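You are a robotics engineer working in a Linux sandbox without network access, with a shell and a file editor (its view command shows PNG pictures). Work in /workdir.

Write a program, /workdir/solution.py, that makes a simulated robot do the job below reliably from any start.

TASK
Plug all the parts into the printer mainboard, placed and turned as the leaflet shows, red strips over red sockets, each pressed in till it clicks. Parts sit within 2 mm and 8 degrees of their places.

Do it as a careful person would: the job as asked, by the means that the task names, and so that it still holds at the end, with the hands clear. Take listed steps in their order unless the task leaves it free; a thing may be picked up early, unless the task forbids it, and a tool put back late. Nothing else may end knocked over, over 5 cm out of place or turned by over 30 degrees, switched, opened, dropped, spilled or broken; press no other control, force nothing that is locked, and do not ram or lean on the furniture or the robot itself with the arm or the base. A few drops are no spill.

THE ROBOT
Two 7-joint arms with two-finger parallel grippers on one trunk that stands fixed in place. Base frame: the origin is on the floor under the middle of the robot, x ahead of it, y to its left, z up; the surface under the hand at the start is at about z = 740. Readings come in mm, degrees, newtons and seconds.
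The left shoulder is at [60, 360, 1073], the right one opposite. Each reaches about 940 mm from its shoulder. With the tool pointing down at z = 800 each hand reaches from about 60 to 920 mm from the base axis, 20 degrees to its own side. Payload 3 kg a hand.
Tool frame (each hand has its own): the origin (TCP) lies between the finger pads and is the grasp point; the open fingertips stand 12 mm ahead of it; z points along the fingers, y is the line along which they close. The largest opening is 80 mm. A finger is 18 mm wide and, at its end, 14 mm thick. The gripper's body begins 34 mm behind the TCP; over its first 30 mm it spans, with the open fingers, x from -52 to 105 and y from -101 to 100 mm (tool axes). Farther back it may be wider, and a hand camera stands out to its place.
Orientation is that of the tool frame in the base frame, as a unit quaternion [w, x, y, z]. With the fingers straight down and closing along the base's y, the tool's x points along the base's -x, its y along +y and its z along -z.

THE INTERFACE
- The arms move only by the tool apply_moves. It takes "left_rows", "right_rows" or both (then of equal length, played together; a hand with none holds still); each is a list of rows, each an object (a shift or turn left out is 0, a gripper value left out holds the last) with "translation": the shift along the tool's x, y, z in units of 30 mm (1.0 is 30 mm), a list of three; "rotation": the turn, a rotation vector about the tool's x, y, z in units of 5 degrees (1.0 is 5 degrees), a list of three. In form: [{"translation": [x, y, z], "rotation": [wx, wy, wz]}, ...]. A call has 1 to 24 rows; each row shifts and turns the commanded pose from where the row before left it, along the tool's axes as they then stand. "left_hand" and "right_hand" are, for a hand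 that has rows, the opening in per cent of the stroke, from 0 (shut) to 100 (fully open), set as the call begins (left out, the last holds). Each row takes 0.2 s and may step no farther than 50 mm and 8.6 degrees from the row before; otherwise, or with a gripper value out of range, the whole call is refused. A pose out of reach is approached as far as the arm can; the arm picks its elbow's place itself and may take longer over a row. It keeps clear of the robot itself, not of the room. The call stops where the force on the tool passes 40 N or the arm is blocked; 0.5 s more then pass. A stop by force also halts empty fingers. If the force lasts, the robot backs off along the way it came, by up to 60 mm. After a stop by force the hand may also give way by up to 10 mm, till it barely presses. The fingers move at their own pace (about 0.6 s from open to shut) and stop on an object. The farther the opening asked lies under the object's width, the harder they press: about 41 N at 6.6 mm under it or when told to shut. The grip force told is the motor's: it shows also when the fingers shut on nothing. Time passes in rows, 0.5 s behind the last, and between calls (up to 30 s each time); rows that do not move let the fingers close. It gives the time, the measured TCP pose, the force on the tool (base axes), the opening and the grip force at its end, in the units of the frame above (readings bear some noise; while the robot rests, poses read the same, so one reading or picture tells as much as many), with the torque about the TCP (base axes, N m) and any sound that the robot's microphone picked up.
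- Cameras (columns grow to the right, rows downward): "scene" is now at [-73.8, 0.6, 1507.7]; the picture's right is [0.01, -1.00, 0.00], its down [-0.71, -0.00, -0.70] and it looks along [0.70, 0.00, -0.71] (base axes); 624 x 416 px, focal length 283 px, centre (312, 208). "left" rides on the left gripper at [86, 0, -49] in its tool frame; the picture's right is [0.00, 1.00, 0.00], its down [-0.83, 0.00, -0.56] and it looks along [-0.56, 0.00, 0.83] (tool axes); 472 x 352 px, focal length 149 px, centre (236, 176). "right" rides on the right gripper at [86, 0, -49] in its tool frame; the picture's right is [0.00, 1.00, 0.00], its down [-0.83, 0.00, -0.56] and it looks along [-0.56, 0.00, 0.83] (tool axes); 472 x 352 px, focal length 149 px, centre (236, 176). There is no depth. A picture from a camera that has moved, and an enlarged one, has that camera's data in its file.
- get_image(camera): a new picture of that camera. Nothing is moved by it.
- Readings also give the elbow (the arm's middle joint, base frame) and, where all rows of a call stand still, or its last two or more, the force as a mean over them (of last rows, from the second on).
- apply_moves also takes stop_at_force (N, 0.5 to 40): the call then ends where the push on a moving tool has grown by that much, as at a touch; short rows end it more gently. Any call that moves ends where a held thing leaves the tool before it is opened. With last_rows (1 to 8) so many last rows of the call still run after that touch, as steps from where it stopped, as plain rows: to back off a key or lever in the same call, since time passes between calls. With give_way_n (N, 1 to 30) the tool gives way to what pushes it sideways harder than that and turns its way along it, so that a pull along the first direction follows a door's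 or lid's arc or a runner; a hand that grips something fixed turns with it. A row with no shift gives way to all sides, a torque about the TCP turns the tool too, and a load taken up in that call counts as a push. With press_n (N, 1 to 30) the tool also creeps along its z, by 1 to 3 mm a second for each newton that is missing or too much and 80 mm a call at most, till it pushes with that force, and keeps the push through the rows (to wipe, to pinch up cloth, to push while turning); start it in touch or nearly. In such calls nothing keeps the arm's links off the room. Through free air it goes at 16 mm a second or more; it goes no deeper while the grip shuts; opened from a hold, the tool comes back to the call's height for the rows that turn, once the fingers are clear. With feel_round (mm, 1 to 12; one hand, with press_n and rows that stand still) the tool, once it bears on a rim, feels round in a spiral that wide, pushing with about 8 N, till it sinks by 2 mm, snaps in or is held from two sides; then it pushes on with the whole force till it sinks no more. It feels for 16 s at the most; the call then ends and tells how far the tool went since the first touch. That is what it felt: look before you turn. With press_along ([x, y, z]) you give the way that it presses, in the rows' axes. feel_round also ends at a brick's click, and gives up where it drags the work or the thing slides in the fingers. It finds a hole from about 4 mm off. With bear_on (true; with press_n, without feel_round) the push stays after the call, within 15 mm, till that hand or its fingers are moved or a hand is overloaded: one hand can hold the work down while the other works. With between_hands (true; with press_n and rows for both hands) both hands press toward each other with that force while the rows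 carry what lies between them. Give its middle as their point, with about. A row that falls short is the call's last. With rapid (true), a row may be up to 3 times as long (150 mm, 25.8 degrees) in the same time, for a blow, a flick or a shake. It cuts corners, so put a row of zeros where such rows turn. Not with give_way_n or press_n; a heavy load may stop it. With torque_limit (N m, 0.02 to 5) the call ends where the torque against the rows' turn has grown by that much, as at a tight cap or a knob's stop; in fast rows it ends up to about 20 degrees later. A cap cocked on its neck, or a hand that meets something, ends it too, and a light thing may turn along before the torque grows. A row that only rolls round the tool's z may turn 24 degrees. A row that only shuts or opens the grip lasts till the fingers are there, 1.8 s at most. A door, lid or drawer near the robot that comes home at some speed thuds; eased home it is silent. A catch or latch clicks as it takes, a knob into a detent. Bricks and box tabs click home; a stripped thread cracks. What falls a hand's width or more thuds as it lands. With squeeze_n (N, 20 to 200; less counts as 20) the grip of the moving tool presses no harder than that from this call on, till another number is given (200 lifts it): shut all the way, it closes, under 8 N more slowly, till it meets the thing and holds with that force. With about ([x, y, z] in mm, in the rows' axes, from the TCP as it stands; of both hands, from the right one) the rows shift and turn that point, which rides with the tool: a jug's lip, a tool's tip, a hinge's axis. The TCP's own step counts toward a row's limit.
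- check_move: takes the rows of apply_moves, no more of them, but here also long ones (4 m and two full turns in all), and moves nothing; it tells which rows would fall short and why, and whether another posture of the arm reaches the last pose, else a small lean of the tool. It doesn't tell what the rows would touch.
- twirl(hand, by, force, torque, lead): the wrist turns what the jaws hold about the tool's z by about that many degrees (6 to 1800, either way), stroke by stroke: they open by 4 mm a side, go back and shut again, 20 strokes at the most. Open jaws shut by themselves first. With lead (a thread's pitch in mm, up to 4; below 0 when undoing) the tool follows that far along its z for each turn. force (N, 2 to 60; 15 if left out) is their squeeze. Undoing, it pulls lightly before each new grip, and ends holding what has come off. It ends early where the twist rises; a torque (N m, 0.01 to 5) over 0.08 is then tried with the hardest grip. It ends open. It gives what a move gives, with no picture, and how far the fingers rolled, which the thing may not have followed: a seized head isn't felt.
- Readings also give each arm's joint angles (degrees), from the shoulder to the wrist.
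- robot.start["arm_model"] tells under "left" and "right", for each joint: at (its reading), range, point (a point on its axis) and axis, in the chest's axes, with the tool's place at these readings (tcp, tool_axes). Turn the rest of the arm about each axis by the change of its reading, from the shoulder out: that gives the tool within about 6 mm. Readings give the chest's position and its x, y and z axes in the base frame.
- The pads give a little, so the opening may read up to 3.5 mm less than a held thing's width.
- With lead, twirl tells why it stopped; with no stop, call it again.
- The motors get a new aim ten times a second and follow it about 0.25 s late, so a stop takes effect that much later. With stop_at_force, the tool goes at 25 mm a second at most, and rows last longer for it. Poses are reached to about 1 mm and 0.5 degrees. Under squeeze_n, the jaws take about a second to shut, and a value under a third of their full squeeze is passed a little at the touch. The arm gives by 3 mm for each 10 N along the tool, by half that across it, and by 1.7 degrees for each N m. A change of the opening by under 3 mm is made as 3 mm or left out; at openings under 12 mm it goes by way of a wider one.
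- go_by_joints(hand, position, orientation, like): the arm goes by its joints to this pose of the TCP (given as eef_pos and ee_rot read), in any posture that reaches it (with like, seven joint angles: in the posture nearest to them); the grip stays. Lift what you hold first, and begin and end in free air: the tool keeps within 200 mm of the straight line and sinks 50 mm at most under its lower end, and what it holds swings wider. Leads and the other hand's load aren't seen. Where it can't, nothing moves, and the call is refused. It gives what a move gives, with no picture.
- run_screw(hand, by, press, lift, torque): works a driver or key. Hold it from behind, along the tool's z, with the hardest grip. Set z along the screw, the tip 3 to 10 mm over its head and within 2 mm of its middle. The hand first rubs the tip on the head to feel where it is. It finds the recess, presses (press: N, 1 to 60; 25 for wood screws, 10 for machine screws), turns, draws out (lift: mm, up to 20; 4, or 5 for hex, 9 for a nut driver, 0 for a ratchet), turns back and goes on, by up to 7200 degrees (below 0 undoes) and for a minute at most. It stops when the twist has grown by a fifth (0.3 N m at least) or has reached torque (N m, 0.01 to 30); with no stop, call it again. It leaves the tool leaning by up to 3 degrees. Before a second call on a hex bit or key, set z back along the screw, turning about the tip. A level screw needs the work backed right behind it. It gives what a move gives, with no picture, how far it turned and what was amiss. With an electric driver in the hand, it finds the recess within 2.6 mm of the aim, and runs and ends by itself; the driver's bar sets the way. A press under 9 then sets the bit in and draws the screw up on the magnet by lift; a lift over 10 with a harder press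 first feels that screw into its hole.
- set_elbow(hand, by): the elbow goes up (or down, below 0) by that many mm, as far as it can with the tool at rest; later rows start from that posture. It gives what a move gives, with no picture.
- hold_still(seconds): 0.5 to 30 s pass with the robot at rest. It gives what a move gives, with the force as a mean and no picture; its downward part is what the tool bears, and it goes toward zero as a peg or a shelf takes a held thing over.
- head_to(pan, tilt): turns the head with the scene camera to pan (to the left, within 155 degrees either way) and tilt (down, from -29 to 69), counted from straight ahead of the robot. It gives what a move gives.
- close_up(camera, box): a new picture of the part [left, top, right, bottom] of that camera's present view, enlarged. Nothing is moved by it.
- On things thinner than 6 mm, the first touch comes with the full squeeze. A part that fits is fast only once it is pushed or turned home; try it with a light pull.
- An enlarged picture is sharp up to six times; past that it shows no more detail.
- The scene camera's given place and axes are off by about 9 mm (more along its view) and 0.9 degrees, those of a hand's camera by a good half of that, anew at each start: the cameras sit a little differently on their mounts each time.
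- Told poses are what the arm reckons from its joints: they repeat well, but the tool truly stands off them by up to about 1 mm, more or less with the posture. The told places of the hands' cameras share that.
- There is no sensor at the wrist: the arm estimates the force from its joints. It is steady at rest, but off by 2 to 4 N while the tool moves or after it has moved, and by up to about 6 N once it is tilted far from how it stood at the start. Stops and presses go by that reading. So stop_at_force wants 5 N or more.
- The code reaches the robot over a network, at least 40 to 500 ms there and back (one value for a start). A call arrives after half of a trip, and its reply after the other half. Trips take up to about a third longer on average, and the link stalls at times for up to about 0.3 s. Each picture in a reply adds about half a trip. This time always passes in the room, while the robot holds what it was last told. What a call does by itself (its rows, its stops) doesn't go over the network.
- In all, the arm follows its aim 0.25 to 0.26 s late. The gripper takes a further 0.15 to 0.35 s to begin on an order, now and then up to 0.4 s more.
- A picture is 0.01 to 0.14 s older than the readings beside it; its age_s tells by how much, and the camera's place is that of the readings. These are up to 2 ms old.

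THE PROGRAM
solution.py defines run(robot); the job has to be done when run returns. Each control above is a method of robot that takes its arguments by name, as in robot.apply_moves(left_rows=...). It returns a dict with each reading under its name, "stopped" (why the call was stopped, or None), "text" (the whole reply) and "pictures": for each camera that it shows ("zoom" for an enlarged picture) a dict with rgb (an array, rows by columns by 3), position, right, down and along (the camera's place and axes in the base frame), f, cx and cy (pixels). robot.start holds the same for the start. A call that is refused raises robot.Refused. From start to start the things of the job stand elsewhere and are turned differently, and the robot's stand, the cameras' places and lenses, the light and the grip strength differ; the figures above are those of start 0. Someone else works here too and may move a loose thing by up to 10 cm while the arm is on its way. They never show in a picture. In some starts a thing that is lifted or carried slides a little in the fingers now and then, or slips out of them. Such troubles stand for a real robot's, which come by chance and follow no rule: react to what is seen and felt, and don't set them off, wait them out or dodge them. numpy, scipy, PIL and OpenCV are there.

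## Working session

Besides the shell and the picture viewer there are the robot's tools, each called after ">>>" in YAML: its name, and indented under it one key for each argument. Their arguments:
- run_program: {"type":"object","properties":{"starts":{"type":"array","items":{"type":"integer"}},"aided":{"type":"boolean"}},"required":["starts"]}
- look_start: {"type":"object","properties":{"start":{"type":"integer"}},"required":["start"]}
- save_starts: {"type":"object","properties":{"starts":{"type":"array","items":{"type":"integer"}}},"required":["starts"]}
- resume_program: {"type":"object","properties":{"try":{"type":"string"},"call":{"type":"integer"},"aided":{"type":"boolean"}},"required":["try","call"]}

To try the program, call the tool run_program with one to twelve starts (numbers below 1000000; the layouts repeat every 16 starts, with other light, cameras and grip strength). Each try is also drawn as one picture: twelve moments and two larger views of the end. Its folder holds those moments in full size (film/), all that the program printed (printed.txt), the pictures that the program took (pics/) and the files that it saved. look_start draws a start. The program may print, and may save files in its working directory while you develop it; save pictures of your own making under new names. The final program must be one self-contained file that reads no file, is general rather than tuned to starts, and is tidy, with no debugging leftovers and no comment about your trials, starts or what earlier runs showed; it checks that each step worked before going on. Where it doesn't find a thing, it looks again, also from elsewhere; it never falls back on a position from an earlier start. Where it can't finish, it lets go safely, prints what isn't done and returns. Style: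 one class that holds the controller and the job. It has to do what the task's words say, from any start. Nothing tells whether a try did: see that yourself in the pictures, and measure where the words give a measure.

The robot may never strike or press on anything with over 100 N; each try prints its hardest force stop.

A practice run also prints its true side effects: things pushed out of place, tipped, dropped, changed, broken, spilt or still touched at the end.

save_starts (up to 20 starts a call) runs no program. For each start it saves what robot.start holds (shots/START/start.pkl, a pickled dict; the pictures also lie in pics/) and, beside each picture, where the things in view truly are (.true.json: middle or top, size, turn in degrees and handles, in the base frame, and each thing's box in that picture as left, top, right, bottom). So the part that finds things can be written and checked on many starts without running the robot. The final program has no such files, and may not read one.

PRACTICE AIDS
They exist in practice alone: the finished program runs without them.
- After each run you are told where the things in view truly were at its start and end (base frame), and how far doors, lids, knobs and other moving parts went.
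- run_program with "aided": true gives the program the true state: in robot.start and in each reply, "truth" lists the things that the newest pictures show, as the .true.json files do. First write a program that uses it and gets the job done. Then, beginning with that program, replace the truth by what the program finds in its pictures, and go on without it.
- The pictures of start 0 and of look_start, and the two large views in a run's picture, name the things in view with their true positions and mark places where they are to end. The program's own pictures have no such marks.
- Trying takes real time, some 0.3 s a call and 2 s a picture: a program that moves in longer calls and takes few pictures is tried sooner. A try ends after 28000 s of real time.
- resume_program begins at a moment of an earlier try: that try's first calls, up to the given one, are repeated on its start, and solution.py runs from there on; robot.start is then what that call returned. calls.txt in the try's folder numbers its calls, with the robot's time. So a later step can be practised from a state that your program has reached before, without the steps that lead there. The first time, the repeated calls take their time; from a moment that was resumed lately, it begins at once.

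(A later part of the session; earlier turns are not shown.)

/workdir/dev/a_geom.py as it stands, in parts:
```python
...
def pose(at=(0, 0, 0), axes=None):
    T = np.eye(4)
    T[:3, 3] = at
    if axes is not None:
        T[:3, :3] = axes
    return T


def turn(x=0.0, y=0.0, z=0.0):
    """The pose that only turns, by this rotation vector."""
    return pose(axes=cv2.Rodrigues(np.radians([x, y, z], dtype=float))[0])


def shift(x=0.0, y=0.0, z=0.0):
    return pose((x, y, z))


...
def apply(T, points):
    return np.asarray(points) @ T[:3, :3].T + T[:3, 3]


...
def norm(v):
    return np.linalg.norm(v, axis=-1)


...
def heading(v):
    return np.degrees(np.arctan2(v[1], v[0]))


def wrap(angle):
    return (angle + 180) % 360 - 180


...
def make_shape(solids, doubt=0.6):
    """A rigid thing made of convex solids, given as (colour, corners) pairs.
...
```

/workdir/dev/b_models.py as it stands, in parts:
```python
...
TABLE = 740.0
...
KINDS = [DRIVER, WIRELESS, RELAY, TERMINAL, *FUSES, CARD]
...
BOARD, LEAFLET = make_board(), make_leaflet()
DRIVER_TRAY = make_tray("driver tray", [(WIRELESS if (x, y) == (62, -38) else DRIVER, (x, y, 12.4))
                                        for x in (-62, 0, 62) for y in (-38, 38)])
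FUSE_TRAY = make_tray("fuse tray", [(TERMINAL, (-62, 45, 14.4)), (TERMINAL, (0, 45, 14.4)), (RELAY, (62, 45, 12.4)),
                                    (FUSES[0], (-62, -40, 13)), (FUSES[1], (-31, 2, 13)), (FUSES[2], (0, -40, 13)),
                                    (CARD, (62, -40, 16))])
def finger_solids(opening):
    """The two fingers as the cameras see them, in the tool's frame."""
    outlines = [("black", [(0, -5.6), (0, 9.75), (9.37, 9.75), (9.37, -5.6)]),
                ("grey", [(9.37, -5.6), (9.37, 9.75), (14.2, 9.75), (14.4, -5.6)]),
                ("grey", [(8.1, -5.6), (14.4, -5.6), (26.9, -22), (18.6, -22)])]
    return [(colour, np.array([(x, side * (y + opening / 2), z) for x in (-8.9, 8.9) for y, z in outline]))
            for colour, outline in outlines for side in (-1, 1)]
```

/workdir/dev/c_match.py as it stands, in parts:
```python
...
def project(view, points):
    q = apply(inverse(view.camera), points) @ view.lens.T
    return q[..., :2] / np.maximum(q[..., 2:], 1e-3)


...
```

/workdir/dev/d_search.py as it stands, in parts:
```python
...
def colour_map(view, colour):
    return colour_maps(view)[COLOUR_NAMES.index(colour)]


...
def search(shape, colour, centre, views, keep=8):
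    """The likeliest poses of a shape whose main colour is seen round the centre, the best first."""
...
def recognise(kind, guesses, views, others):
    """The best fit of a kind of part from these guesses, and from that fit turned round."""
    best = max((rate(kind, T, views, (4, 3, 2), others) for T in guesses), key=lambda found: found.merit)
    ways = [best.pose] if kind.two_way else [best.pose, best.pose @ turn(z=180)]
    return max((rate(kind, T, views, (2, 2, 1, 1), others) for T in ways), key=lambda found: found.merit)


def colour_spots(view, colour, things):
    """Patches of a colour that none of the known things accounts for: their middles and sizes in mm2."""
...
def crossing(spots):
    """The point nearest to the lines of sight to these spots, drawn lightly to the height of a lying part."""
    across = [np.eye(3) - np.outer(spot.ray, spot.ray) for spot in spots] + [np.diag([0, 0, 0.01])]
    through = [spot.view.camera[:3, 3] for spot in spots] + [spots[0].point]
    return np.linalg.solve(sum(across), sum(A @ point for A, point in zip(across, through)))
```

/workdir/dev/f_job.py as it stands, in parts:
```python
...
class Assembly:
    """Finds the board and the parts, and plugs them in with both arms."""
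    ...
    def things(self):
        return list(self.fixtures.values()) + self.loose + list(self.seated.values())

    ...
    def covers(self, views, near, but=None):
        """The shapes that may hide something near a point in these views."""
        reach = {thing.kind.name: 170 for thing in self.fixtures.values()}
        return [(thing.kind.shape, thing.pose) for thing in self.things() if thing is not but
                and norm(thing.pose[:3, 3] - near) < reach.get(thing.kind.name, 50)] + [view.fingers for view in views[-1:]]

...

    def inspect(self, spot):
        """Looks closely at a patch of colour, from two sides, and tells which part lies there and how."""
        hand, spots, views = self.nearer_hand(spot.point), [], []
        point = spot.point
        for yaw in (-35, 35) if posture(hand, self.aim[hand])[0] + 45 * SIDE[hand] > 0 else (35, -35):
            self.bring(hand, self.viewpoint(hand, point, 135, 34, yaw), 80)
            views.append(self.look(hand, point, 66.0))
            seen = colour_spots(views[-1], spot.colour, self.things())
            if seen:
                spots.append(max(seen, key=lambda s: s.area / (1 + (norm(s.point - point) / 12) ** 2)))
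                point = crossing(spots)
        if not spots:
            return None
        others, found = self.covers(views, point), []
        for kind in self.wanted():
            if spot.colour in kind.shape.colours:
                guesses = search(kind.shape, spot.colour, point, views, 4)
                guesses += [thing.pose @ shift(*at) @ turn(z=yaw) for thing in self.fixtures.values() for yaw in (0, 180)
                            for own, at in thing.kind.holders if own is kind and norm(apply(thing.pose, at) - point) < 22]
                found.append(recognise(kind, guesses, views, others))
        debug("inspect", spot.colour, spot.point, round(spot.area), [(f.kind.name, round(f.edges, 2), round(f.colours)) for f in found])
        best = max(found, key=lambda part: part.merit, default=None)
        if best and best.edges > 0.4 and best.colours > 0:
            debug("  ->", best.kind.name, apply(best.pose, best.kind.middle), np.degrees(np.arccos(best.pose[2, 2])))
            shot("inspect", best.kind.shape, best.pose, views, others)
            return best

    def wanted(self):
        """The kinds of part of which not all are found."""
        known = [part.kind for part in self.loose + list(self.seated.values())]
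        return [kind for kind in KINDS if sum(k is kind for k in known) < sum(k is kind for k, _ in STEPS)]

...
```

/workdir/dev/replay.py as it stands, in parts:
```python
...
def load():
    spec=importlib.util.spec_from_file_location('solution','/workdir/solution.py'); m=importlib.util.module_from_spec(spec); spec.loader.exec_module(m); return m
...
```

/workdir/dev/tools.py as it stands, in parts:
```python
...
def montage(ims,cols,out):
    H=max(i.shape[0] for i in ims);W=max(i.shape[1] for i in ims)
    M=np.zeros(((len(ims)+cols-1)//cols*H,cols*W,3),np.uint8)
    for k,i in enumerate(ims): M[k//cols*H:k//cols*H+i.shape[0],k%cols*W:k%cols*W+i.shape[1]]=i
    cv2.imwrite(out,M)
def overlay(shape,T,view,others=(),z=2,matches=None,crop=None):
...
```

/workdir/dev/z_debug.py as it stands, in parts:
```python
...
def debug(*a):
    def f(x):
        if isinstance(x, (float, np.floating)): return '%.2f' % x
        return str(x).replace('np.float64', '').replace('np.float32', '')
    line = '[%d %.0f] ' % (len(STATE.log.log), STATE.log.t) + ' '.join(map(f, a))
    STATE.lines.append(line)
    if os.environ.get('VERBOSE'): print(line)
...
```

>>> run_program:
  starts: [32,33,34,35,36,37,38,39,40,41,42,43]
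  aided: true

```text
start 32: the program ran to its end; ended at 113 s after 78 calls; force stops 0; side effects: none; picture: runs/011_start32/film.png
truly, at the start (base frame, mm): printer mainboard middle [682.0, 38.0, 752.0], turned -89.0 degrees; stepper driver middle [775.0, -149.0, 747.0], turned 168.0 degrees; stepper driver middle [713.0, -190.0, 757.0], turned 90.0 degrees; stepper driver middle [795.0, -100.0, 747.0], turned 29.0 degrees; stepper driver middle [546.0, -113.0, 747.0], turned 28.0 degrees; stepper driver middle [637.0, -190.0, 757.0], turned -90.0 degrees; wireless module middle [677.0, -254.0, 751.0], turned 99.0 degrees; heater relay middle [723.0, 154.0, 748.0], turned -102.0 degrees; memory card middle [620.0, 212.0, 760.0], turned -92.0 degrees; terminal block middle [606.0, 323.0, 750.0], turned 151.0 degrees; terminal block middle [571.0, 200.0, 750.0], turned -107.0 degrees; blade fuse middle [578.0, -32.0, 742.0], turned -20.0 degrees; blade fuse middle [666.0, 303.0, 756.0], turned -93.0 degrees; blade fuse middle [650.0, 212.0, 746.0], turned 152.0 degrees; fuse tray middle [662.0, 272.0, 748.0], turned -92.0 degrees; driver tray middle [675.0, -190.0, 746.0], turned -90.0 degrees
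truly, at the end (base frame, mm): printer mainboard middle [682.0, 38.0, 752.0], turned -89.0 degrees; stepper driver middle [775.0, -149.0, 747.0], turned 168.0 degrees; stepper driver middle [713.0, -190.0, 757.0], turned 90.0 degrees; stepper driver middle [795.0, -100.0, 747.0], turned 29.0 degrees; stepper driver middle [546.0, -113.0, 747.0], turned 28.0 degrees; stepper driver middle [637.0, -190.0, 757.0], turned -90.0 degrees; wireless module middle [677.0, -254.0, 751.0], turned 99.0 degrees; heater relay middle [723.0, 154.0, 748.0], turned -102.0 degrees; memory card middle [620.0, 212.0, 760.0], turned -92.0 degrees; terminal block middle [606.0, 323.0, 750.0], turned 151.0 degrees; terminal block middle [571.0, 200.0, 750.0], turned -107.0 degrees; blade fuse middle [578.0, -32.0, 742.0], turned -20.0 degrees; blade fuse middle [666.0, 303.0, 756.0], turned -93.0 degrees; blade fuse middle [650.0, 212.0, 746.0], turned 152.0 degrees; driver tray middle [675.0, -190.0, 746.0], turned -90.0 degrees; fuse tray middle [662.0, 272.0, 748.0], turned -92.0 degrees
13

start 33: the program ran to its end; ended at 111 s after 78 calls; force stops 0; side effects: none; picture: runs/011_start33/film.png
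truly, at the start (base frame, mm): printer mainboard middle [600.0, 50.0, 752.0], turned -90.0 degrees; stepper driver middle [721.0, 103.0, 747.0], turned 90.0 degrees; stepper driver middle [663.0, -190.0, 757.0], turned 90.0 degrees; stepper driver middle [486.0, -58.0, 747.0], turned 129.0 degrees; stepper driver middle [712.0, -37.0, 747.0], turned 125.0 degrees; stepper driver middle [587.0, -190.0, 757.0], turned -90.0 degrees; wireless module middle [652.0, -365.0, 747.0], turned 40.0 degrees; heater relay middle [759.0, 357.0, 748.0], turned -156.0 degrees; memory card middle [585.0, 228.0, 760.0], turned -90.0 degrees; terminal block middle [735.0, 172.0, 746.0], turned -101.0 degrees; terminal block middle [721.0, 439.0, 746.0], turned -87.0 degrees; blade fuse middle [487.0, 158.0, 742.0], turned 174.0 degrees; blade fuse middle [627.0, 321.0, 756.0], turned -90.0 degrees; blade fuse middle [465.0, 477.0, 742.0], turned 3.0 degrees; fuse tray middle [625.0, 290.0, 748.0], turned -90.0 degrees; driver tray middle [625.0, -190.0, 746.0], turned -90.0 degrees
truly, at the end (base frame, mm): printer mainboard middle [634.0, 81.0, 752.0], turned -89.0 degrees; stepper driver middle [721.0, 103.0, 747.0], turned 90.0 degrees; stepper driver middle [663.0, -190.0, 757.0], turned 90.0 degrees; stepper driver middle [486.0, -58.0, 747.0], turned 129.0 degrees; stepper driver middle [712.0, -37.0, 747.0], turned 125.0 degrees; stepper driver middle [587.0, -190.0, 757.0], turned -90.0 degrees; wireless module middle [652.0, -365.0, 747.0], turned 40.0 degrees; heater relay middle [759.0, 357.0, 748.0], turned -156.0 degrees; memory card middle [585.0, 228.0, 760.0], turned -90.0 degrees; terminal block middle [735.0, 172.0, 746.0], turned -101.0 degrees; terminal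 block middle [721.0, 439.0, 746.0], turned -87.0 degrees; blade fuse middle [487.0, 158.0, 742.0], turned 174.0 degrees; blade fuse middle [627.0, 321.0, 756.0], turned -90.0 degrees; blade fuse middle [465.0, 477.0, 742.0], turned 3.0 degrees; driver tray middle [625.0, -190.0, 746.0], turned -90.0 degrees; fuse tray middle [625.0, 290.0, 748.0], turned -90.0 degrees
13

start 34: the program ran to its end; ended at 149 s after 78 calls; force stops 0; side effects: none; picture: runs/011_start34/film.png
truly, at the start (base frame, mm): printer mainboard middle [578.0, 4.0, 752.0], turned -97.0 degrees; stepper driver middle [813.0, -305.0, 747.0], turned -142.0 degrees; stepper driver middle [663.0, -240.0, 757.0], turned 90.0 degrees; stepper driver middle [386.0, -245.0, 747.0], turned 175.0 degrees; stepper driver middle [461.0, -219.0, 747.0], turned 71.0 degrees; stepper driver middle [587.0, -240.0, 757.0], turned -90.0 degrees; wireless module middle [728.0, -119.0, 747.0], turned 15.0 degrees; heater relay middle [574.0, 229.0, 753.0], turned 16.0 degrees; memory card middle [608.0, 180.0, 760.0], turned -83.0 degrees; terminal block middle [880.0, 227.0, 746.0], turned -57.0 degrees; terminal block middle [707.0, 225.0, 752.0], turned -124.0 degrees; blade fuse middle [723.0, 109.0, 742.0], turned 39.0 degrees; blade fuse middle [638.0, 277.0, 756.0], turned -83.0 degrees; blade fuse middle [824.0, 249.0, 742.0], turned -18.0 degrees; fuse tray middle [640.0, 246.0, 748.0], turned -83.0 degrees; driver tray middle [625.0, -240.0, 746.0], turned -90.0 degrees
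truly, at the end (base frame, mm): printer mainboard middle [578.0, 4.0, 752.0], turned -97.0 degrees; stepper driver middle [813.0, -305.0, 747.0], turned -142.0 degrees; stepper driver middle [663.0, -240.0, 757.0], turned 90.0 degrees; stepper driver middle [386.0, -245.0, 747.0], turned 175.0 degrees; wireless module middle [728.0, -119.0, 747.0], turned 15.0 degrees; heater relay middle [574.0, 229.0, 753.0], turned 16.0 degrees; memory card middle [608.0, 180.0, 760.0], turned -83.0 degrees; terminal block middle [880.0, 227.0, 746.0], turned -57.0 degrees; terminal block middle [707.0, 225.0, 752.0], turned -124.0 degrees; blade fuse middle [723.0, 109.0, 742.0], turned 39.0 degrees; blade fuse middle [638.0, 277.0, 756.0], turned -83.0 degrees; blade fuse middle [824.0, 249.0, 742.0], turned -18.0 degrees; driver tray middle [625.0, -240.0, 746.0], turned -90.0 degrees; leaflet middle [870.0, -16.0, 873.0], turned -92.0 degrees; fuse tray middle [640.0, 246.0, 748.0], turned -83.0 degrees; ink pad middle [1140.0, -410.0, 868.0], turned 90.0 degrees
13

start 35: the program ran to its end; ended at 106 s after 78 calls; force stops 0; side effects: none; picture: runs/011_start35/film.png
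truly, at the start (base frame, mm): printer mainboard middle [614.0, 61.0, 752.0], turned -88.0 degrees; stepper driver middle [718.0, -49.0, 747.0], turned 25.0 degrees; stepper driver middle [663.0, -190.0, 757.0], turned 90.0 degrees; stepper driver middle [805.0, -173.0, 747.0], turned 116.0 degrees; stepper driver middle [480.0, -145.0, 747.0], turned -45.0 degrees; stepper driver middle [587.0, -190.0, 757.0], turned -90.0 degrees; wireless module middle [751.0, -285.0, 747.0], turned -5.0 degrees; heater relay middle [724.0, 397.0, 748.0], turned 173.0 degrees; memory card middle [576.0, 219.0, 760.0], turned -92.0 degrees; terminal block middle [471.0, 242.0, 746.0], turned 115.0 degrees; terminal block middle [429.0, 298.0, 746.0], turned -154.0 degrees; blade fuse middle [456.0, -73.0, 742.0], turned 122.0 degrees; blade fuse middle [621.0, 311.0, 756.0], turned -92.0 degrees; driver tray middle [625.0, -190.0, 746.0], turned -90.0 degrees; fuse tray middle [618.0, 280.0, 748.0], turned -92.0 degrees; leaflet middle [861.0, 71.0, 873.0], turned -94.0 degrees
truly, at the end (base frame, mm): printer mainboard middle [614.0, 61.0, 752.0], turned -88.0 degrees; stepper driver middle [714.0, 11.0, 747.0], turned 19.0 degrees; stepper driver middle [663.0, -190.0, 757.0], turned 90.0 degrees; stepper driver middle [805.0, -173.0, 747.0], turned 116.0 degrees; stepper driver middle [480.0, -145.0, 747.0], turned -45.0 degrees; stepper driver middle [587.0, -190.0, 757.0], turned -90.0 degrees; wireless module middle [751.0, -285.0, 747.0], turned -5.0 degrees; heater relay middle [724.0, 397.0, 748.0], turned 173.0 degrees; memory card middle [576.0, 219.0, 760.0], turned -92.0 degrees; terminal block middle [471.0, 242.0, 746.0], turned 115.0 degrees; terminal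 block middle [429.0, 298.0, 746.0], turned -154.0 degrees; blade fuse middle [456.0, -73.0, 742.0], turned 122.0 degrees; blade fuse middle [621.0, 311.0, 756.0], turned -92.0 degrees; driver tray middle [625.0, -190.0, 746.0], turned -90.0 degrees; fuse tray middle [618.0, 280.0, 748.0], turned -92.0 degrees; leaflet middle [861.0, 71.0, 873.0], turned -94.0 degrees
13

start 36: the program ran to its end; ended at 113 s after 79 calls; force stops 0; side effects: none; picture: runs/011_start36/film.png
truly, at the start (base frame, mm): printer mainboard middle [629.0, 40.0, 752.0], turned -100.0 degrees; stepper driver middle [665.0, -106.0, 752.0], turned -113.0 degrees; stepper driver middle [713.0, -190.0, 757.0], turned 90.0 degrees; stepper driver middle [844.0, -265.0, 747.0], turned -128.0 degrees; stepper driver middle [677.0, -336.0, 747.0], turned -105.0 degrees; stepper driver middle [637.0, -190.0, 757.0], turned -90.0 degrees; wireless module middle [579.0, -280.0, 747.0], turned -175.0 degrees; heater relay middle [778.0, 43.0, 748.0], turned -58.0 degrees; memory card middle [635.0, 228.0, 760.0], turned -90.0 degrees; terminal block middle [504.0, 270.0, 746.0], turned -66.0 degrees; terminal block middle [860.0, 312.0, 746.0], turned 77.0 degrees; blade fuse middle [755.0, 131.0, 742.0], turned 33.0 degrees; blade fuse middle [677.0, 321.0, 756.0], turned -90.0 degrees; blade fuse middle [489.0, 175.0, 742.0], turned 148.0 degrees; fuse tray middle [675.0, 290.0, 748.0], turned -90.0 degrees; driver tray middle [675.0, -190.0, 746.0], turned -90.0 degrees
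truly, at the end (base frame, mm): printer mainboard middle [629.0, 40.0, 752.0], turned -100.0 degrees; stepper driver middle [665.0, -106.0, 752.0], turned -113.0 degrees; stepper driver middle [713.0, -190.0, 757.0], turned 90.0 degrees; stepper driver middle [844.0, -265.0, 747.0], turned -128.0 degrees; stepper driver middle [677.0, -336.0, 747.0], turned -105.0 degrees; stepper driver middle [637.0, -190.0, 757.0], turned -90.0 degrees; wireless module middle [579.0, -280.0, 747.0], turned -175.0 degrees; heater relay middle [778.0, 43.0, 748.0], turned -58.0 degrees; memory card middle [635.0, 228.0, 760.0], turned -90.0 degrees; terminal block middle [504.0, 270.0, 746.0], turned -66.0 degrees; terminal block middle [860.0, 312.0, 746.0], turned 77.0 degrees; blade fuse middle [755.0, 131.0, 742.0], turned 33.0 degrees; blade fuse middle [677.0, 321.0, 756.0], turned -90.0 degrees; blade fuse middle [489.0, 175.0, 742.0], turned 148.0 degrees; driver tray middle [675.0, -190.0, 746.0], turned -90.0 degrees; fuse tray middle [675.0, 290.0, 748.0], turned -90.0 degrees
13

start 37: the program ran to its end; ended at 144 s after 78 calls; force stops 0; side effects: none; picture: runs/011_start37/film.png
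truly, at the start (base frame, mm): printer mainboard middle [716.0, 17.0, 752.0], turned -99.0 degrees; stepper driver middle [834.0, 3.0, 747.0], turned 111.0 degrees; stepper driver middle [813.0, -240.0, 757.0], turned 90.0 degrees; stepper driver middle [787.0, -374.0, 747.0], turned -65.0 degrees; stepper driver middle [725.0, -122.0, 747.0], turned 70.0 degrees; stepper driver middle [737.0, -240.0, 757.0], turned -90.0 degrees; wireless module middle [803.0, -280.0, 751.0], turned -4.0 degrees; heater relay middle [863.0, 229.0, 752.0], turned -2.0 degrees; memory card middle [735.0, 178.0, 760.0], turned -90.0 degrees; terminal block middle [643.0, 156.0, 746.0], turned 89.0 degrees; terminal block middle [907.0, 368.0, 746.0], turned -95.0 degrees; blade fuse middle [772.0, 182.0, 746.0], turned -94.0 degrees; blade fuse middle [777.0, 271.0, 756.0], turned -90.0 degrees; fuse tray middle [775.0, 240.0, 748.0], turned -90.0 degrees; driver tray middle [775.0, -240.0, 746.0], turned -90.0 degrees
truly, at the end (base frame, mm): printer mainboard middle [716.0, 17.0, 752.0], turned -99.0 degrees; stepper driver middle [834.0, 3.0, 747.0], turned 111.0 degrees; stepper driver middle [813.0, -240.0, 757.0], turned 90.0 degrees; stepper driver middle [787.0, -374.0, 747.0], turned -65.0 degrees; stepper driver middle [725.0, -122.0, 747.0], turned 70.0 degrees; stepper driver middle [737.0, -240.0, 757.0], turned -90.0 degrees; wireless module middle [803.0, -280.0, 751.0], turned -4.0 degrees; heater relay middle [863.0, 229.0, 752.0], turned -2.0 degrees; memory card middle [735.0, 178.0, 760.0], turned -90.0 degrees; terminal block middle [643.0, 156.0, 746.0], turned 89.0 degrees; terminal block middle [907.0, 368.0, 746.0], turned -95.0 degrees; blade fuse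 middle [772.0, 182.0, 746.0], turned -94.0 degrees; driver tray middle [775.0, -240.0, 746.0], turned -90.0 degrees; fuse tray middle [775.0, 240.0, 748.0], turned -90.0 degrees; leaflet middle [1034.0, 5.0, 873.0], turned -86.0 degrees
13

start 38: the program ran to its end; ended at 127 s after 78 calls; force stops 0; side effects: none; picture: runs/011_start38/film.png
truly, at the start (base frame, mm): printer mainboard middle [632.0, 38.0, 752.0], turned -89.0 degrees; stepper driver middle [811.0, -313.0, 747.0], turned -88.0 degrees; stepper driver middle [713.0, -190.0, 757.0], turned 90.0 degrees; stepper driver middle [484.0, -197.0, 747.0], turned 173.0 degrees; stepper driver middle [683.0, -268.0, 751.0], turned 23.0 degrees; stepper driver middle [637.0, -190.0, 757.0], turned -90.0 degrees; wireless module middle [432.0, 35.0, 747.0], turned -176.0 degrees; heater relay middle [661.0, 164.0, 748.0], turned -5.0 degrees; memory card middle [635.0, 228.0, 760.0], turned -90.0 degrees; terminal block middle [913.0, 316.0, 746.0], turned -119.0 degrees; terminal block middle [734.0, 477.0, 746.0], turned -13.0 degrees; blade fuse middle [484.0, 233.0, 742.0], turned -91.0 degrees; blade fuse middle [677.0, 321.0, 756.0], turned -90.0 degrees; blade fuse middle [466.0, 161.0, 742.0], turned 77.0 degrees; driver tray middle [675.0, -190.0, 746.0], turned -90.0 degrees; leaflet middle [927.0, 14.0, 873.0], turned -91.0 degrees
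truly, at the end (base frame, mm): printer mainboard middle [632.0, 38.0, 752.0], turned -89.0 degrees; stepper driver middle [811.0, -313.0, 747.0], turned -88.0 degrees; stepper driver middle [713.0, -190.0, 757.0], turned 90.0 degrees; stepper driver middle [447.0, -238.0, 747.0], turned 167.0 degrees; stepper driver middle [683.0, -268.0, 751.0], turned 23.0 degrees; stepper driver middle [637.0, -190.0, 757.0], turned -90.0 degrees; wireless module middle [432.0, 35.0, 747.0], turned -176.0 degrees; heater relay middle [661.0, 164.0, 748.0], turned -5.0 degrees; memory card middle [635.0, 228.0, 760.0], turned -90.0 degrees; terminal block middle [913.0, 316.0, 746.0], turned -119.0 degrees; terminal block middle [734.0, 477.0, 746.0], turned -13.0 degrees; blade fuse middle [484.0, 233.0, 742.0], turned -91.0 degrees; blade fuse middle [466.0, 161.0, 742.0], turned 77.0 degrees; driver tray middle [675.0, -190.0, 746.0], turned -90.0 degrees; fuse tray middle [675.0, 290.0, 748.0], turned -90.0 degrees; leaflet middle [927.0, 14.0, 873.0], turned -91.0 degrees
13

start 39: the program ran to its end; ended at 129 s after 78 calls; force stops 0; side effects: none; picture: runs/011_start39/film.png
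truly, at the start (base frame, mm): printer mainboard middle [601.0, 28.0, 752.0], turned -86.0 degrees; stepper driver middle [600.0, -105.0, 751.0], turned 8.0 degrees; stepper driver middle [663.0, -190.0, 757.0], turned 90.0 degrees; stepper driver middle [732.0, -11.0, 747.0], turned 95.0 degrees; stepper driver middle [479.0, -15.0, 747.0], turned -30.0 degrees; stepper driver middle [587.0, -190.0, 757.0], turned -90.0 degrees; wireless module middle [482.0, -178.0, 747.0], turned 130.0 degrees; heater relay middle [748.0, 273.0, 748.0], turned 118.0 degrees; memory card middle [585.0, 228.0, 760.0], turned -90.0 degrees; terminal block middle [616.0, 366.0, 750.0], turned -109.0 degrees; terminal block middle [685.0, 322.0, 750.0], turned -56.0 degrees; blade fuse middle [729.0, 142.0, 742.0], turned -105.0 degrees; blade fuse middle [627.0, 321.0, 756.0], turned -90.0 degrees; blade fuse middle [688.0, 188.0, 750.0], turned -36.0 degrees; driver tray middle [625.0, -190.0, 746.0], turned -90.0 degrees; fuse tray middle [625.0, 290.0, 748.0], turned -90.0 degrees
truly, at the end (base frame, mm): printer mainboard middle [601.0, 28.0, 752.0], turned -86.0 degrees; stepper driver middle [600.0, -105.0, 751.0], turned 8.0 degrees; stepper driver middle [663.0, -190.0, 757.0], turned 90.0 degrees; stepper driver middle [732.0, -11.0, 747.0], turned 95.0 degrees; stepper driver middle [479.0, -15.0, 747.0], turned -30.0 degrees; stepper driver middle [587.0, -190.0, 757.0], turned -90.0 degrees; wireless module middle [482.0, -178.0, 747.0], turned 130.0 degrees; heater relay middle [748.0, 273.0, 748.0], turned 118.0 degrees; memory card middle [585.0, 228.0, 760.0], turned -90.0 degrees; terminal block middle [616.0, 366.0, 750.0], turned -109.0 degrees; terminal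 block middle [685.0, 322.0, 750.0], turned -56.0 degrees; blade fuse middle [729.0, 142.0, 742.0], turned -105.0 degrees; blade fuse middle [627.0, 321.0, 756.0], turned -90.0 degrees; blade fuse middle [688.0, 188.0, 750.0], turned -36.0 degrees; driver tray middle [625.0, -190.0, 746.0], turned -90.0 degrees; fuse tray middle [625.0, 290.0, 748.0], turned -90.0 degrees
13

start 40: the program ran to its end; ended at 111 s after 78 calls; force stops 0; side effects: none; picture: runs/011_start40/film.png
truly, at the start (base frame, mm): printer mainboard middle [642.0, -3.0, 752.0], turned -91.0 degrees; stepper driver middle [526.0, -344.0, 747.0], turned 151.0 degrees; stepper driver middle [713.0, -240.0, 757.0], turned 90.0 degrees; stepper driver middle [812.0, -314.0, 747.0], turned -119.0 degrees; stepper driver middle [611.0, -281.0, 752.0], turned -43.0 degrees; stepper driver middle [637.0, -240.0, 757.0], turned -90.0 degrees; wireless module middle [668.0, -414.0, 747.0], turned 56.0 degrees; heater relay middle [742.0, 300.0, 753.0], turned 161.0 degrees; memory card middle [635.0, 178.0, 760.0], turned -90.0 degrees; terminal block middle [574.0, 392.0, 746.0], turned 43.0 degrees; terminal block middle [827.0, 337.0, 746.0], turned -134.0 degrees; blade fuse middle [565.0, 283.0, 742.0], turned -90.0 degrees; blade fuse middle [677.0, 271.0, 756.0], turned -90.0 degrees; blade fuse middle [750.0, 53.0, 742.0], turned -56.0 degrees; fuse tray middle [675.0, 240.0, 748.0], turned -90.0 degrees; driver tray middle [675.0, -240.0, 746.0], turned -90.0 degrees
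truly, at the end (base frame, mm): printer mainboard middle [642.0, -3.0, 752.0], turned -91.0 degrees; stepper driver middle [526.0, -344.0, 747.0], turned 151.0 degrees; stepper driver middle [713.0, -240.0, 757.0], turned 90.0 degrees; stepper driver middle [812.0, -314.0, 747.0], turned -119.0 degrees; stepper driver middle [611.0, -281.0, 752.0], turned -43.0 degrees; stepper driver middle [637.0, -240.0, 757.0], turned -90.0 degrees; wireless module middle [668.0, -414.0, 747.0], turned 56.0 degrees; heater relay middle [742.0, 300.0, 753.0], turned 161.0 degrees; memory card middle [635.0, 178.0, 760.0], turned -90.0 degrees; terminal block middle [574.0, 392.0, 746.0], turned 43.0 degrees; terminal block middle [827.0, 337.0, 746.0], turned -134.0 degrees; blade fuse middle [565.0, 283.0, 742.0], turned -90.0 degrees; blade fuse middle [677.0, 271.0, 756.0], turned -90.0 degrees; blade fuse middle [750.0, 53.0, 742.0], turned -56.0 degrees; driver tray middle [675.0, -240.0, 746.0], turned -90.0 degrees; fuse tray middle [675.0, 240.0, 748.0], turned -90.0 degrees
13

start 41: the program ran to its end; ended at 114 s after 78 calls; force stops 0; side effects: none; picture: runs/011_start41/film.png
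truly, at the start (base frame, mm): printer mainboard middle [596.0, -11.0, 752.0], turned -81.0 degrees; stepper driver middle [704.0, -398.0, 747.0], turned 163.0 degrees; stepper driver middle [662.0, -243.0, 757.0], turned 88.0 degrees; stepper driver middle [708.0, -56.0, 747.0], turned 128.0 degrees; stepper driver middle [424.0, 44.0, 747.0], turned -131.0 degrees; stepper driver middle [586.0, -240.0, 757.0], turned -92.0 degrees; wireless module middle [873.0, -265.0, 747.0], turned -83.0 degrees; heater relay middle [674.0, 275.0, 752.0], turned 63.0 degrees; memory card middle [585.0, 178.0, 760.0], turned -90.0 degrees; terminal block middle [411.0, 184.0, 746.0], turned -147.0 degrees; terminal block middle [777.0, 252.0, 746.0], turned 124.0 degrees; blade fuse middle [533.0, 391.0, 742.0], turned 144.0 degrees; blade fuse middle [627.0, 271.0, 756.0], turned -90.0 degrees; blade fuse middle [736.0, 144.0, 742.0], turned 33.0 degrees; fuse tray middle [625.0, 240.0, 748.0], turned -90.0 degrees; driver tray middle [624.0, -242.0, 746.0], turned -92.0 degrees
truly, at the end (base frame, mm): printer mainboard middle [596.0, -11.0, 752.0], turned -81.0 degrees; stepper driver middle [704.0, -398.0, 747.0], turned 163.0 degrees; stepper driver middle [662.0, -243.0, 757.0], turned 88.0 degrees; stepper driver middle [708.0, -56.0, 747.0], turned 128.0 degrees; stepper driver middle [424.0, 44.0, 747.0], turned -131.0 degrees; stepper driver middle [586.0, -240.0, 757.0], turned -92.0 degrees; wireless module middle [873.0, -265.0, 747.0], turned -83.0 degrees; heater relay middle [674.0, 275.0, 752.0], turned 63.0 degrees; memory card middle [585.0, 178.0, 760.0], turned -90.0 degrees; terminal block middle [411.0, 184.0, 746.0], turned -147.0 degrees; terminal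 block middle [777.0, 252.0, 746.0], turned 124.0 degrees; blade fuse middle [533.0, 391.0, 742.0], turned 144.0 degrees; blade fuse middle [627.0, 271.0, 756.0], turned -90.0 degrees; blade fuse middle [736.0, 144.0, 742.0], turned 33.0 degrees; driver tray middle [624.0, -242.0, 746.0], turned -92.0 degrees; fuse tray middle [625.0, 240.0, 748.0], turned -90.0 degrees
13

start 42: the program ran to its end; ended at 114 s after 78 calls; force stops 0; side effects: none; picture: runs/011_start42/film.png
truly, at the start (base frame, mm): printer mainboard middle [698.0, 42.0, 752.0], turned -94.0 degrees; stepper driver middle [583.0, -66.0, 747.0], turned -121.0 degrees; stepper driver middle [763.0, -190.0, 757.0], turned 90.0 degrees; stepper driver middle [727.0, -246.0, 751.0], turned -69.0 degrees; stepper driver middle [824.0, 118.0, 747.0], turned 170.0 degrees; stepper driver middle [687.0, -190.0, 757.0], turned -90.0 degrees; wireless module middle [804.0, -42.0, 747.0], turned -109.0 degrees; heater relay middle [778.0, 260.0, 752.0], turned -100.0 degrees; memory card middle [685.0, 228.0, 760.0], turned -90.0 degrees; terminal block middle [727.0, 463.0, 746.0], turned 4.0 degrees; terminal block middle [716.0, 362.0, 750.0], turned -83.0 degrees; blade fuse middle [530.0, 416.0, 742.0], turned 151.0 degrees; blade fuse middle [727.0, 321.0, 756.0], turned -90.0 degrees; blade fuse middle [618.0, 411.0, 742.0], turned -143.0 degrees; driver tray middle [725.0, -190.0, 746.0], turned -90.0 degrees; fuse tray middle [725.0, 290.0, 748.0], turned -90.0 degrees
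truly, at the end (base frame, mm): printer mainboard middle [698.0, 42.0, 752.0], turned -94.0 degrees; stepper driver middle [583.0, -66.0, 747.0], turned -121.0 degrees; stepper driver middle [763.0, -190.0, 757.0], turned 90.0 degrees; stepper driver middle [727.0, -246.0, 751.0], turned -69.0 degrees; stepper driver middle [824.0, 118.0, 747.0], turned 170.0 degrees; stepper driver middle [687.0, -190.0, 757.0], turned -90.0 degrees; wireless module middle [804.0, -42.0, 747.0], turned -109.0 degrees; heater relay middle [778.0, 260.0, 752.0], turned -100.0 degrees; memory card middle [685.0, 228.0, 760.0], turned -90.0 degrees; terminal block middle [727.0, 463.0, 746.0], turned 4.0 degrees; terminal block middle [716.0, 362.0, 750.0], turned -83.0 degrees; blade fuse middle [530.0, 416.0, 742.0], turned 151.0 degrees; blade fuse middle [727.0, 321.0, 756.0], turned -90.0 degrees; blade fuse middle [618.0, 411.0, 742.0], turned -143.0 degrees; driver tray middle [725.0, -190.0, 746.0], turned -90.0 degrees; fuse tray middle [725.0, 290.0, 748.0], turned -90.0 degrees
13

start 43: the program ran to its end; ended at 110 s after 78 calls; force stops 0; side effects: none; picture: runs/011_start43/film.png
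truly, at the start (base frame, mm): printer mainboard middle [696.0, 77.0, 752.0], turned -87.0 degrees; stepper driver middle [540.0, 19.0, 747.0], turned 172.0 degrees; stepper driver middle [763.0, -140.0, 757.0], turned 90.0 degrees; stepper driver middle [790.0, -60.0, 751.0], turned 1.0 degrees; stepper driver middle [523.0, -178.0, 747.0], turned -143.0 degrees; stepper driver middle [687.0, -140.0, 757.0], turned -90.0 degrees; wireless module middle [804.0, -263.0, 747.0], turned 149.0 degrees; heater relay middle [813.0, 59.0, 748.0], turned 73.0 degrees; memory card middle [685.0, 278.0, 760.0], turned -90.0 degrees; terminal block middle [597.0, 296.0, 746.0], turned 42.0 degrees; terminal block middle [564.0, 439.0, 746.0], turned -148.0 degrees; blade fuse middle [730.0, 223.0, 742.0], turned -25.0 degrees; blade fuse middle [727.0, 371.0, 756.0], turned -90.0 degrees; driver tray middle [725.0, -140.0, 746.0], turned -90.0 degrees; fuse tray middle [725.0, 340.0, 748.0], turned -90.0 degrees
truly, at the end (base frame, mm): printer mainboard middle [696.0, 77.0, 752.0], turned -87.0 degrees; stepper driver middle [540.0, 19.0, 747.0], turned 172.0 degrees; stepper driver middle [763.0, -140.0, 757.0], turned 90.0 degrees; stepper driver middle [790.0, -60.0, 751.0], turned 1.0 degrees; stepper driver middle [523.0, -178.0, 747.0], turned -143.0 degrees; stepper driver middle [687.0, -140.0, 757.0], turned -90.0 degrees; wireless module middle [804.0, -263.0, 747.0], turned 149.0 degrees; heater relay middle [813.0, 59.0, 748.0], turned 73.0 degrees; memory card middle [685.0, 278.0, 760.0], turned -90.0 degrees; terminal block middle [597.0, 296.0, 746.0], turned 42.0 degrees; terminal block middle [564.0, 439.0, 746.0], turned -148.0 degrees; blade fuse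 middle [730.0, 223.0, 742.0], turned -25.0 degrees; driver tray middle [725.0, -140.0, 746.0], turned -90.0 degrees; fuse tray middle [725.0, 340.0, 748.0], turned -90.0 degrees; leaflet middle [979.0, 73.0, 873.0], turned -90.0 degrees
13
```

```bash
cd /workdir
for s in 32 33 34 35 36 37 38 39 40 41 42 43; do echo -n "$s: "; grep -E "fingers|board (left|right)|refit|fail|short" runs/011_start$s/debug.txt | awk '{ if ($3=="fingers"||$3=="board") printf "%s ", $5; else if ($3=="refit") {print_=($4=="leaflet")?$5:$6; printf "%s ", print_} else printf "[%s] ", $0 }'; echo; done; cd dev; python3 - <<'E'
import pickle,numpy as np
from e_plan import *
for s in range(32,44):
    D=pickle.load(open('../runs/011_start%d/data.pkl'%s,'rb')); out=[]
    for n,T in D['fixtures']:
        e=[e for e in D['truth'] if e['name'].endswith(n)][-1]
        c=apply(T,(0,97,0)) if n=='leaflet' else T[:3,3]
        out.append('%s %s %.1f'%(n[:4],np.round(c[:2]-e['centre'][:2],1),wrap(heading(T[:,0])-e['yaw'])))
    print(s,' | '.join(out))
E
```

```text
32: 0.58 0.53 0.13 0.67 0.62 0.29 0.28 
33: 0.54 0.46 0.72 0.72 0.61 0.42 0.31 
34: 0.50 0.54 0.69 0.68 0.64 0.49 0.27 
35: 0.48 0.56 0.68 0.69 0.61 0.31 0.28 
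36: 0.52 0.53 0.71 0.71 0.69 0.35 0.45 
37: 0.43 0.55 0.71 0.67 0.60 0.47 0.33 
38: 0.52 0.51 0.69 0.69 0.58 0.43 0.30 
39: 0.49 0.54 0.73 0.73 0.63 0.45 0.30 
40: 0.53 0.47 0.71 0.64 0.54 0.35 0.25 
41: 0.55 0.54 0.72 0.70 0.60 0.32 0.28 
42: 0.53 0.51 0.19 0.69 0.58 0.47 0.13 
43: 0.55 0.53 0.70 0.69 0.69 0.39 0.31 
32 main [ 0.  -0.3] 0.4 | leaf [-1.3  1.5] 0.7 | driv [-2.5  0.5] 0.1 | fuse [-2.   0.5] 0.4
33 main [-0.6  0.1] 0.3 | leaf [-0.7  1.5] -0.2 | driv [-0.4  0.3] 0.2 | fuse [-2.4  0. ] 0.5
34 main [-0.3  0.2] 0.6 | leaf [-0.1  0.4] 0.1 | driv [0.1 0.6] 0.1 | fuse [3.4 0.7] -0.4
35 main [ 0.3 -0.5] 0.3 | leaf [0.5 1.2] 1.0 | driv [-0.4  1.6] 0.5 | fuse [-1.3 -0.2] 0.6
36 main [-0.1  0.7] -0.0 | leaf [0.9 0.4] 0.1 | driv [ 1.4 -0. ] -0.0 | fuse [-0.2  0.4] 0.1
37 main [ 0.5 -1. ] -0.2 | leaf [ 0.7 -1.7] 0.3 | driv [ 0.1 -0.3] -0.1 | fuse [-4.1  3.3] -0.1
38 main [-0.3  0.1] 0.9 | leaf [-0.8  2.1] 0.7 | driv [-0.   0.2] 0.3 | fuse [-3.3  0. ] 0.2
39 main [-0.4  0.8] -0.4 | leaf [ 0.9 -0.4] 0.2 | driv [0.  0.1] 0.1 | fuse [-1.6 -1.3] -0.2
40 main [ 0.2 -0.3] 0.7 | leaf [-0.1  2.6] 0.0 | driv [-1.4  0.2] 0.5 | fuse [-5.5 -2.5] 0.3
41 main [-0.8  0.1] 0.2 | leaf [-0.   1.8] 0.1 | driv [-3.6  0.7] 0.5 | fuse [ 6.2 -0.2] -0.1
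42 main [0.3 0. ] 0.2 | leaf [-0.2  0.7] -0.1 | driv [ 0.2 -0. ] 0.1 | fuse [ 10.1 -12.8] 15.3
43 main [-0.7  0. ] -0.5 | leaf [ 0.1 -0.6] -0.4 | driv [-1.4  0.6] -0.1 | fuse [-0.3 -0.1] 0.5
```

```bash
cd /workdir/dev && cat >> tools.py <<'E'
def loaddata(s,run='011'):
    from a_geom import Record
    D=pickle.load(open('/workdir/runs/%s_start%d/data.pkl'%(run,s),'rb'))
    un=lambda v:Record(rgb=v['rgb'].astype('f4'),lens=v['lens'],camera=v['camera'],tool=v['tool'],cache={})
    D['scan']=[un(v) for v in D['scan']]
    for p in D['parts']: p['views']=[un(v) for v in p['views']]
    return D
E
python3 - <<'E'
from tools import *
from e_plan import *
ims=[]
for s in (42,40):
    D=loaddata(s); F=dict(D['fixtures'])
    for k in (1,2,4,5):
        v=D['scan'][k]; kind=FUSE_TRAY if k>3 else DRIVER_TRAY
        ims.append(overlay(kind.shape,F[kind.name],v,z=1))
montage(ims,4,'/tmp/m.png')
E
```

```text
(no output)
```

View /tmp/m.png

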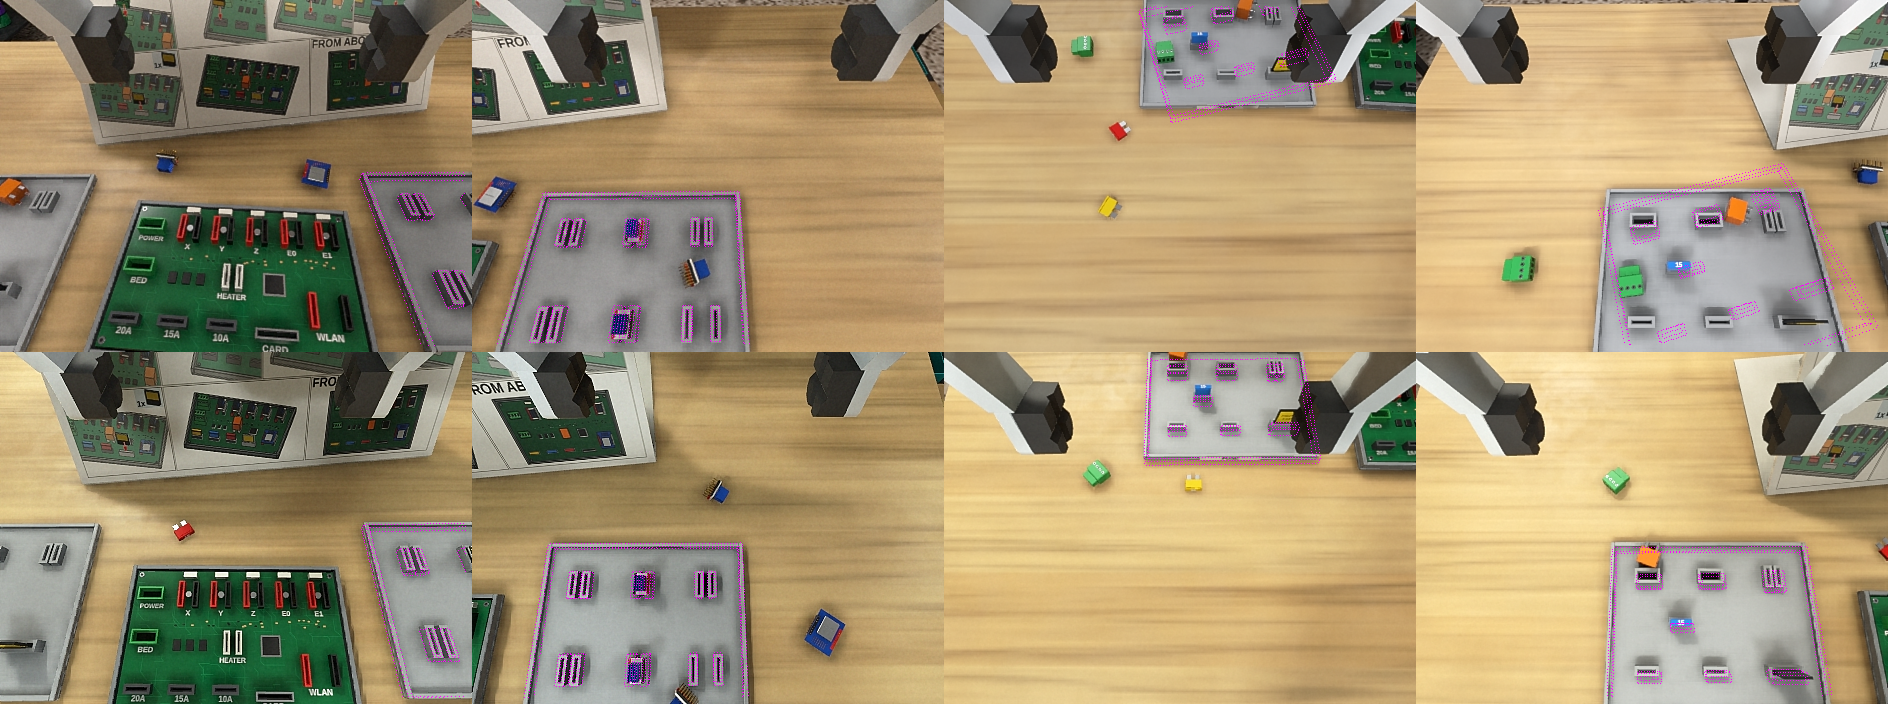

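```bash
cd /workdir/dev && cat > evalrec.py <<'E'
"""evalrec.py STARTS...: recognition on the dataset; writes /tmp/rec_S.pkl"""
import sys,time,os
os.environ['OMP_NUM_THREADS']='1';os.environ['OPENBLAS_NUM_THREADS']='1'
from tools import *
from e_plan import *
import f_job
cv2.setNumThreads(1)
f_job.debug=lambda*a:None; f_job.shot=lambda*a:None
K={k.name:k for k in KINDS+[BOARD,LEAFLET,DRIVER_TRAY,FUSE_TRAY]}
def world(D):
    job=f_job.Assembly.__new__(f_job.Assembly); job.loose=[]; job.seated={}; job.fixtures={}
    for n,T in D['fixtures']:
        e=[e for e in D['truth'] if e['name'].endswith(n)][0]
        if 'tray' in n: T=pose((*e['centre'][:2],TABLE))@turn(z=e['yaw'])
        job.fixtures[n]=Record(kind=K[n],pose=T)
    return job
def colour_of(p):
    n=p['truth']['name']
    if n!='blade fuse': return K[n].colour
    def a(c):
        t=0
        for v in p['views']:
            u,w=project(v,np.array(p['truth']['centre'])).astype(int); t+=colour_map(v,c)[max(w-25,0):w+25,max(u-25,0):u+25].sum()
        return t
    return max(('yellow','blue','red'),key=a)
def error(f,e):
    if f is None: return 99,99,99
    if f.kind.name.split()[-1]!=e['name'].split()[-1]: return 88,88,88
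    c=apply(f.pose,f.kind.middle); tilt=np.degrees(np.arccos(np.clip(f.pose[2,2],-1,1)))
    ys=[abs(wrap(heading((f.pose@turn(z=w))[:,0])-e['yaw'])) for w in ((0,180) if f.kind.two_way else (0,))]
    return norm(c-e['centre']),abs(tilt-e['tilt']),min(ys) if abs(f.pose[2,0])<.99 else 0
if __name__=='__main__':
  for s in map(int,sys.argv[1:]):
    D=loaddata(s); job=world(D); out=[]
    for i,p in enumerate(D['parts']):
        t=time.time(); e=p['truth']; views=p['views']; col=colour_of(p)
        for v in views: v.fingers=(make_shape(finger_solids(80)),v.tool)
        point=np.array(e['centre'])+[2,2,0]; spots=[]
        for v in views:
            seen=colour_spots(v,col,job.things())
            if seen: spots.append(max(seen,key=lambda s:s.area/(1+(norm(s.point-point)/12)**2))); point=crossing(spots)
        found=sorted(job.identify(col,point,views),key=lambda f:-f.merit) if spots else []
        f=found[0] if found else None; er=error(f,e)
        out.append(dict(i=i,err=er,t=time.time()-t,col=col,found=[(g.kind.name,g.pose,g.edges,g.colours,g.merit) for g in found],truth=e))
    pickle.dump(out,open('/tmp/rec_%d.pkl'%s,'wb'))
E
cat > showrec.py <<'E'
import sys
from evalrec import *
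ims=[];T=[];good={}
for s in map(int,sys.argv[1:]):
    D=loaddata(s)
    for o in pickle.load(open('/tmp/rec_%d.pkl'%s,'rb')):
        e=o['err']; T.append(o['t']); f=o['found']
        if e[0]<2.2 and e[1]<5 and e[2]<7: good.setdefault(f[0][0],[]).append((f[0][2],f[0][3],f[0][4],f[0][4]-f[1][4] if len(f)>1 else 0,e[0])); continue
        print(len(ims),s,o['i'],o['truth']['name'],o['truth']['tilt'],np.round(e,1),[(n[:7],round(float(a),2),int(b),int(c)) for n,_,a,b,c in f[:2]])
        two=[overlay(K[f[0][0]].shape,f[0][1],v,z=1,crop=200) if f else v.rgb.astype('u1')[76:276,136:336,::-1][::-1,::-1] for v in D['parts'][o['i']]['views']]
        im=np.hstack([cv2.resize(x,(200,200)) for x in two]); cv2.putText(im,str(len(ims)),(3,14),0,.5,(0,0,255),2); ims.append(im)
for n,g in good.items(): g=np.array(g); print(n,len(g),'min',g.min(0)[:4],'med',np.median(g,0))
print('time',np.mean(T))
if ims: montage(ims[:24],4,'/tmp/m.png')
E
python3 - <<'E'
s=open('f_job.py').read()
old=s[s.index("        others, found = self.covers(views, point), []"):s.index('        debug("inspect"')]
s=s.replace(old,"        found = self.identify(spot.colour, point, views)\n")
s=s.replace("    def inspect(self, spot):",'''    def identify(self, colour, point, views):
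        others, found = self.covers(views, point), []
        for kind in self.wanted():
            if kind.colour == colour:
                guesses = search(kind.shape, colour, point, views, 4)
                guesses += [thing.pose @ shift(*at) @ turn(z=yaw) for thing in self.fixtures.values() for yaw in (0, 180)
                            for own, at in thing.kind.holders if own is kind and norm(apply(thing.pose, at) - point) < 22]
                found.append(recognise(kind, guesses, views, others))
        return found

    def inspect(self, spot):''')
open('f_job.py','w').write(s)
E
time (python3 evalrec.py 32 33 34 35 36 37 & python3 evalrec.py 38 39 40 41 42 43; wait); python3 showrec.py 32 33 34 35 36 37 38 39 40 41 42 43
```

```text
0 34 2 heater relay 99 [ 7.2 30.3 87.3] [('heater ', 0.31, 76, 53)]
1 35 0 heater relay 90 [ 4.1 88.4  0.3] [('heater ', 0.59, 166, 157)]
2 35 4 terminal block 90 [  1.5   0.2 179.7] [('termina', 0.71, 379, 339)]
3 35 6 stepper driver 105 [99 99 99] []
4 37 0 terminal block 90 [ 2.8 14.2 85.7] [('termina', 0.19, 171, 52)]
5 37 3 heater relay 114 [ 8.  72.5 87. ] [('heater ', 0.34, 24, 42)]
6 37 4 blade fuse 87 [4.2 4.1 8.9] [('yellow ', 0.34, 134, 79), ('memory ', 0.29, -32, 29)]
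7 37 6 terminal block 90 [  1.9  34.8 173.4] [('termina', 0.24, 350, 110)]
8 38 10 stepper driver 105 [88 88 88] [('blue fu', 0.34, 44, 48), ('stepper', 0.32, 6, 34)]
9 39 0 terminal block 90 [ 2.1 10.3  1.1] [('termina', 0.37, 325, 155)]
10 39 9 stepper driver 105 [3.1 1.  4.6] [('stepper', 0.44, 119, 95), ('blue fu', 0.33, 46, 49)]
11 40 1 terminal block 90 [ 3.7 15.1 16.5] [('termina', 0.2, 149, 50)]
12 41 1 heater relay 90 [14.5 11.3 78.6] [('heater ', 0.25, 34, 34)]
13 41 3 terminal block 90 [  1.3   0.3 179.7] [('termina', 0.65, 274, 241)]
14 42 0 terminal block 90 [  2.5   0.7 179.6] [('termina', 0.57, 357, 259)]
15 42 3 terminal block 90 [1.4 5.8 1.5] [('termina', 0.37, 315, 151)]
16 42 5 heater relay 90 [ 9.1  7.9 83.2] [('heater ', 0.26, -46, 25)]
terminal block 16 min [  0.61 298.32 268.96   0.  ] med [  0.74 359.78 340.92   0.     0.67]
blue fuse 12 min [  0.59 117.36 147.42 114.78] med [  0.71 146.4  168.78 141.13   0.55]
memory card 12 min [  0.69 129.13 157.87  68.37] med [  0.84 153.72 211.61 120.87   0.55]
red fuse 12 min [  0.54 161.5  143.71   0.  ] med [  0.64 217.01 195.05   0.     0.83]
heater relay 7 min [  0.59 126.77 172.42   0.  ] med [  0.74 255.77 249.85   0.     0.95]
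yellow fuse 11 min [  0.5   93.34 126.05 103.84] med [  0.64 218.91 205.02 178.35   0.81]
stepper driver 57 min [  0.46 116.71 101.13  68.1 ] med [  0.68 183.44 193.18 141.44   0.54]
wireless module 12 min [  0.6  277.24 225.59 169.68] med [  0.72 427.3  374.8  299.83   0.93]
time 1.116110431842315
real	1m28.386s
user	2m50.791s
sys	0m2.357s
```

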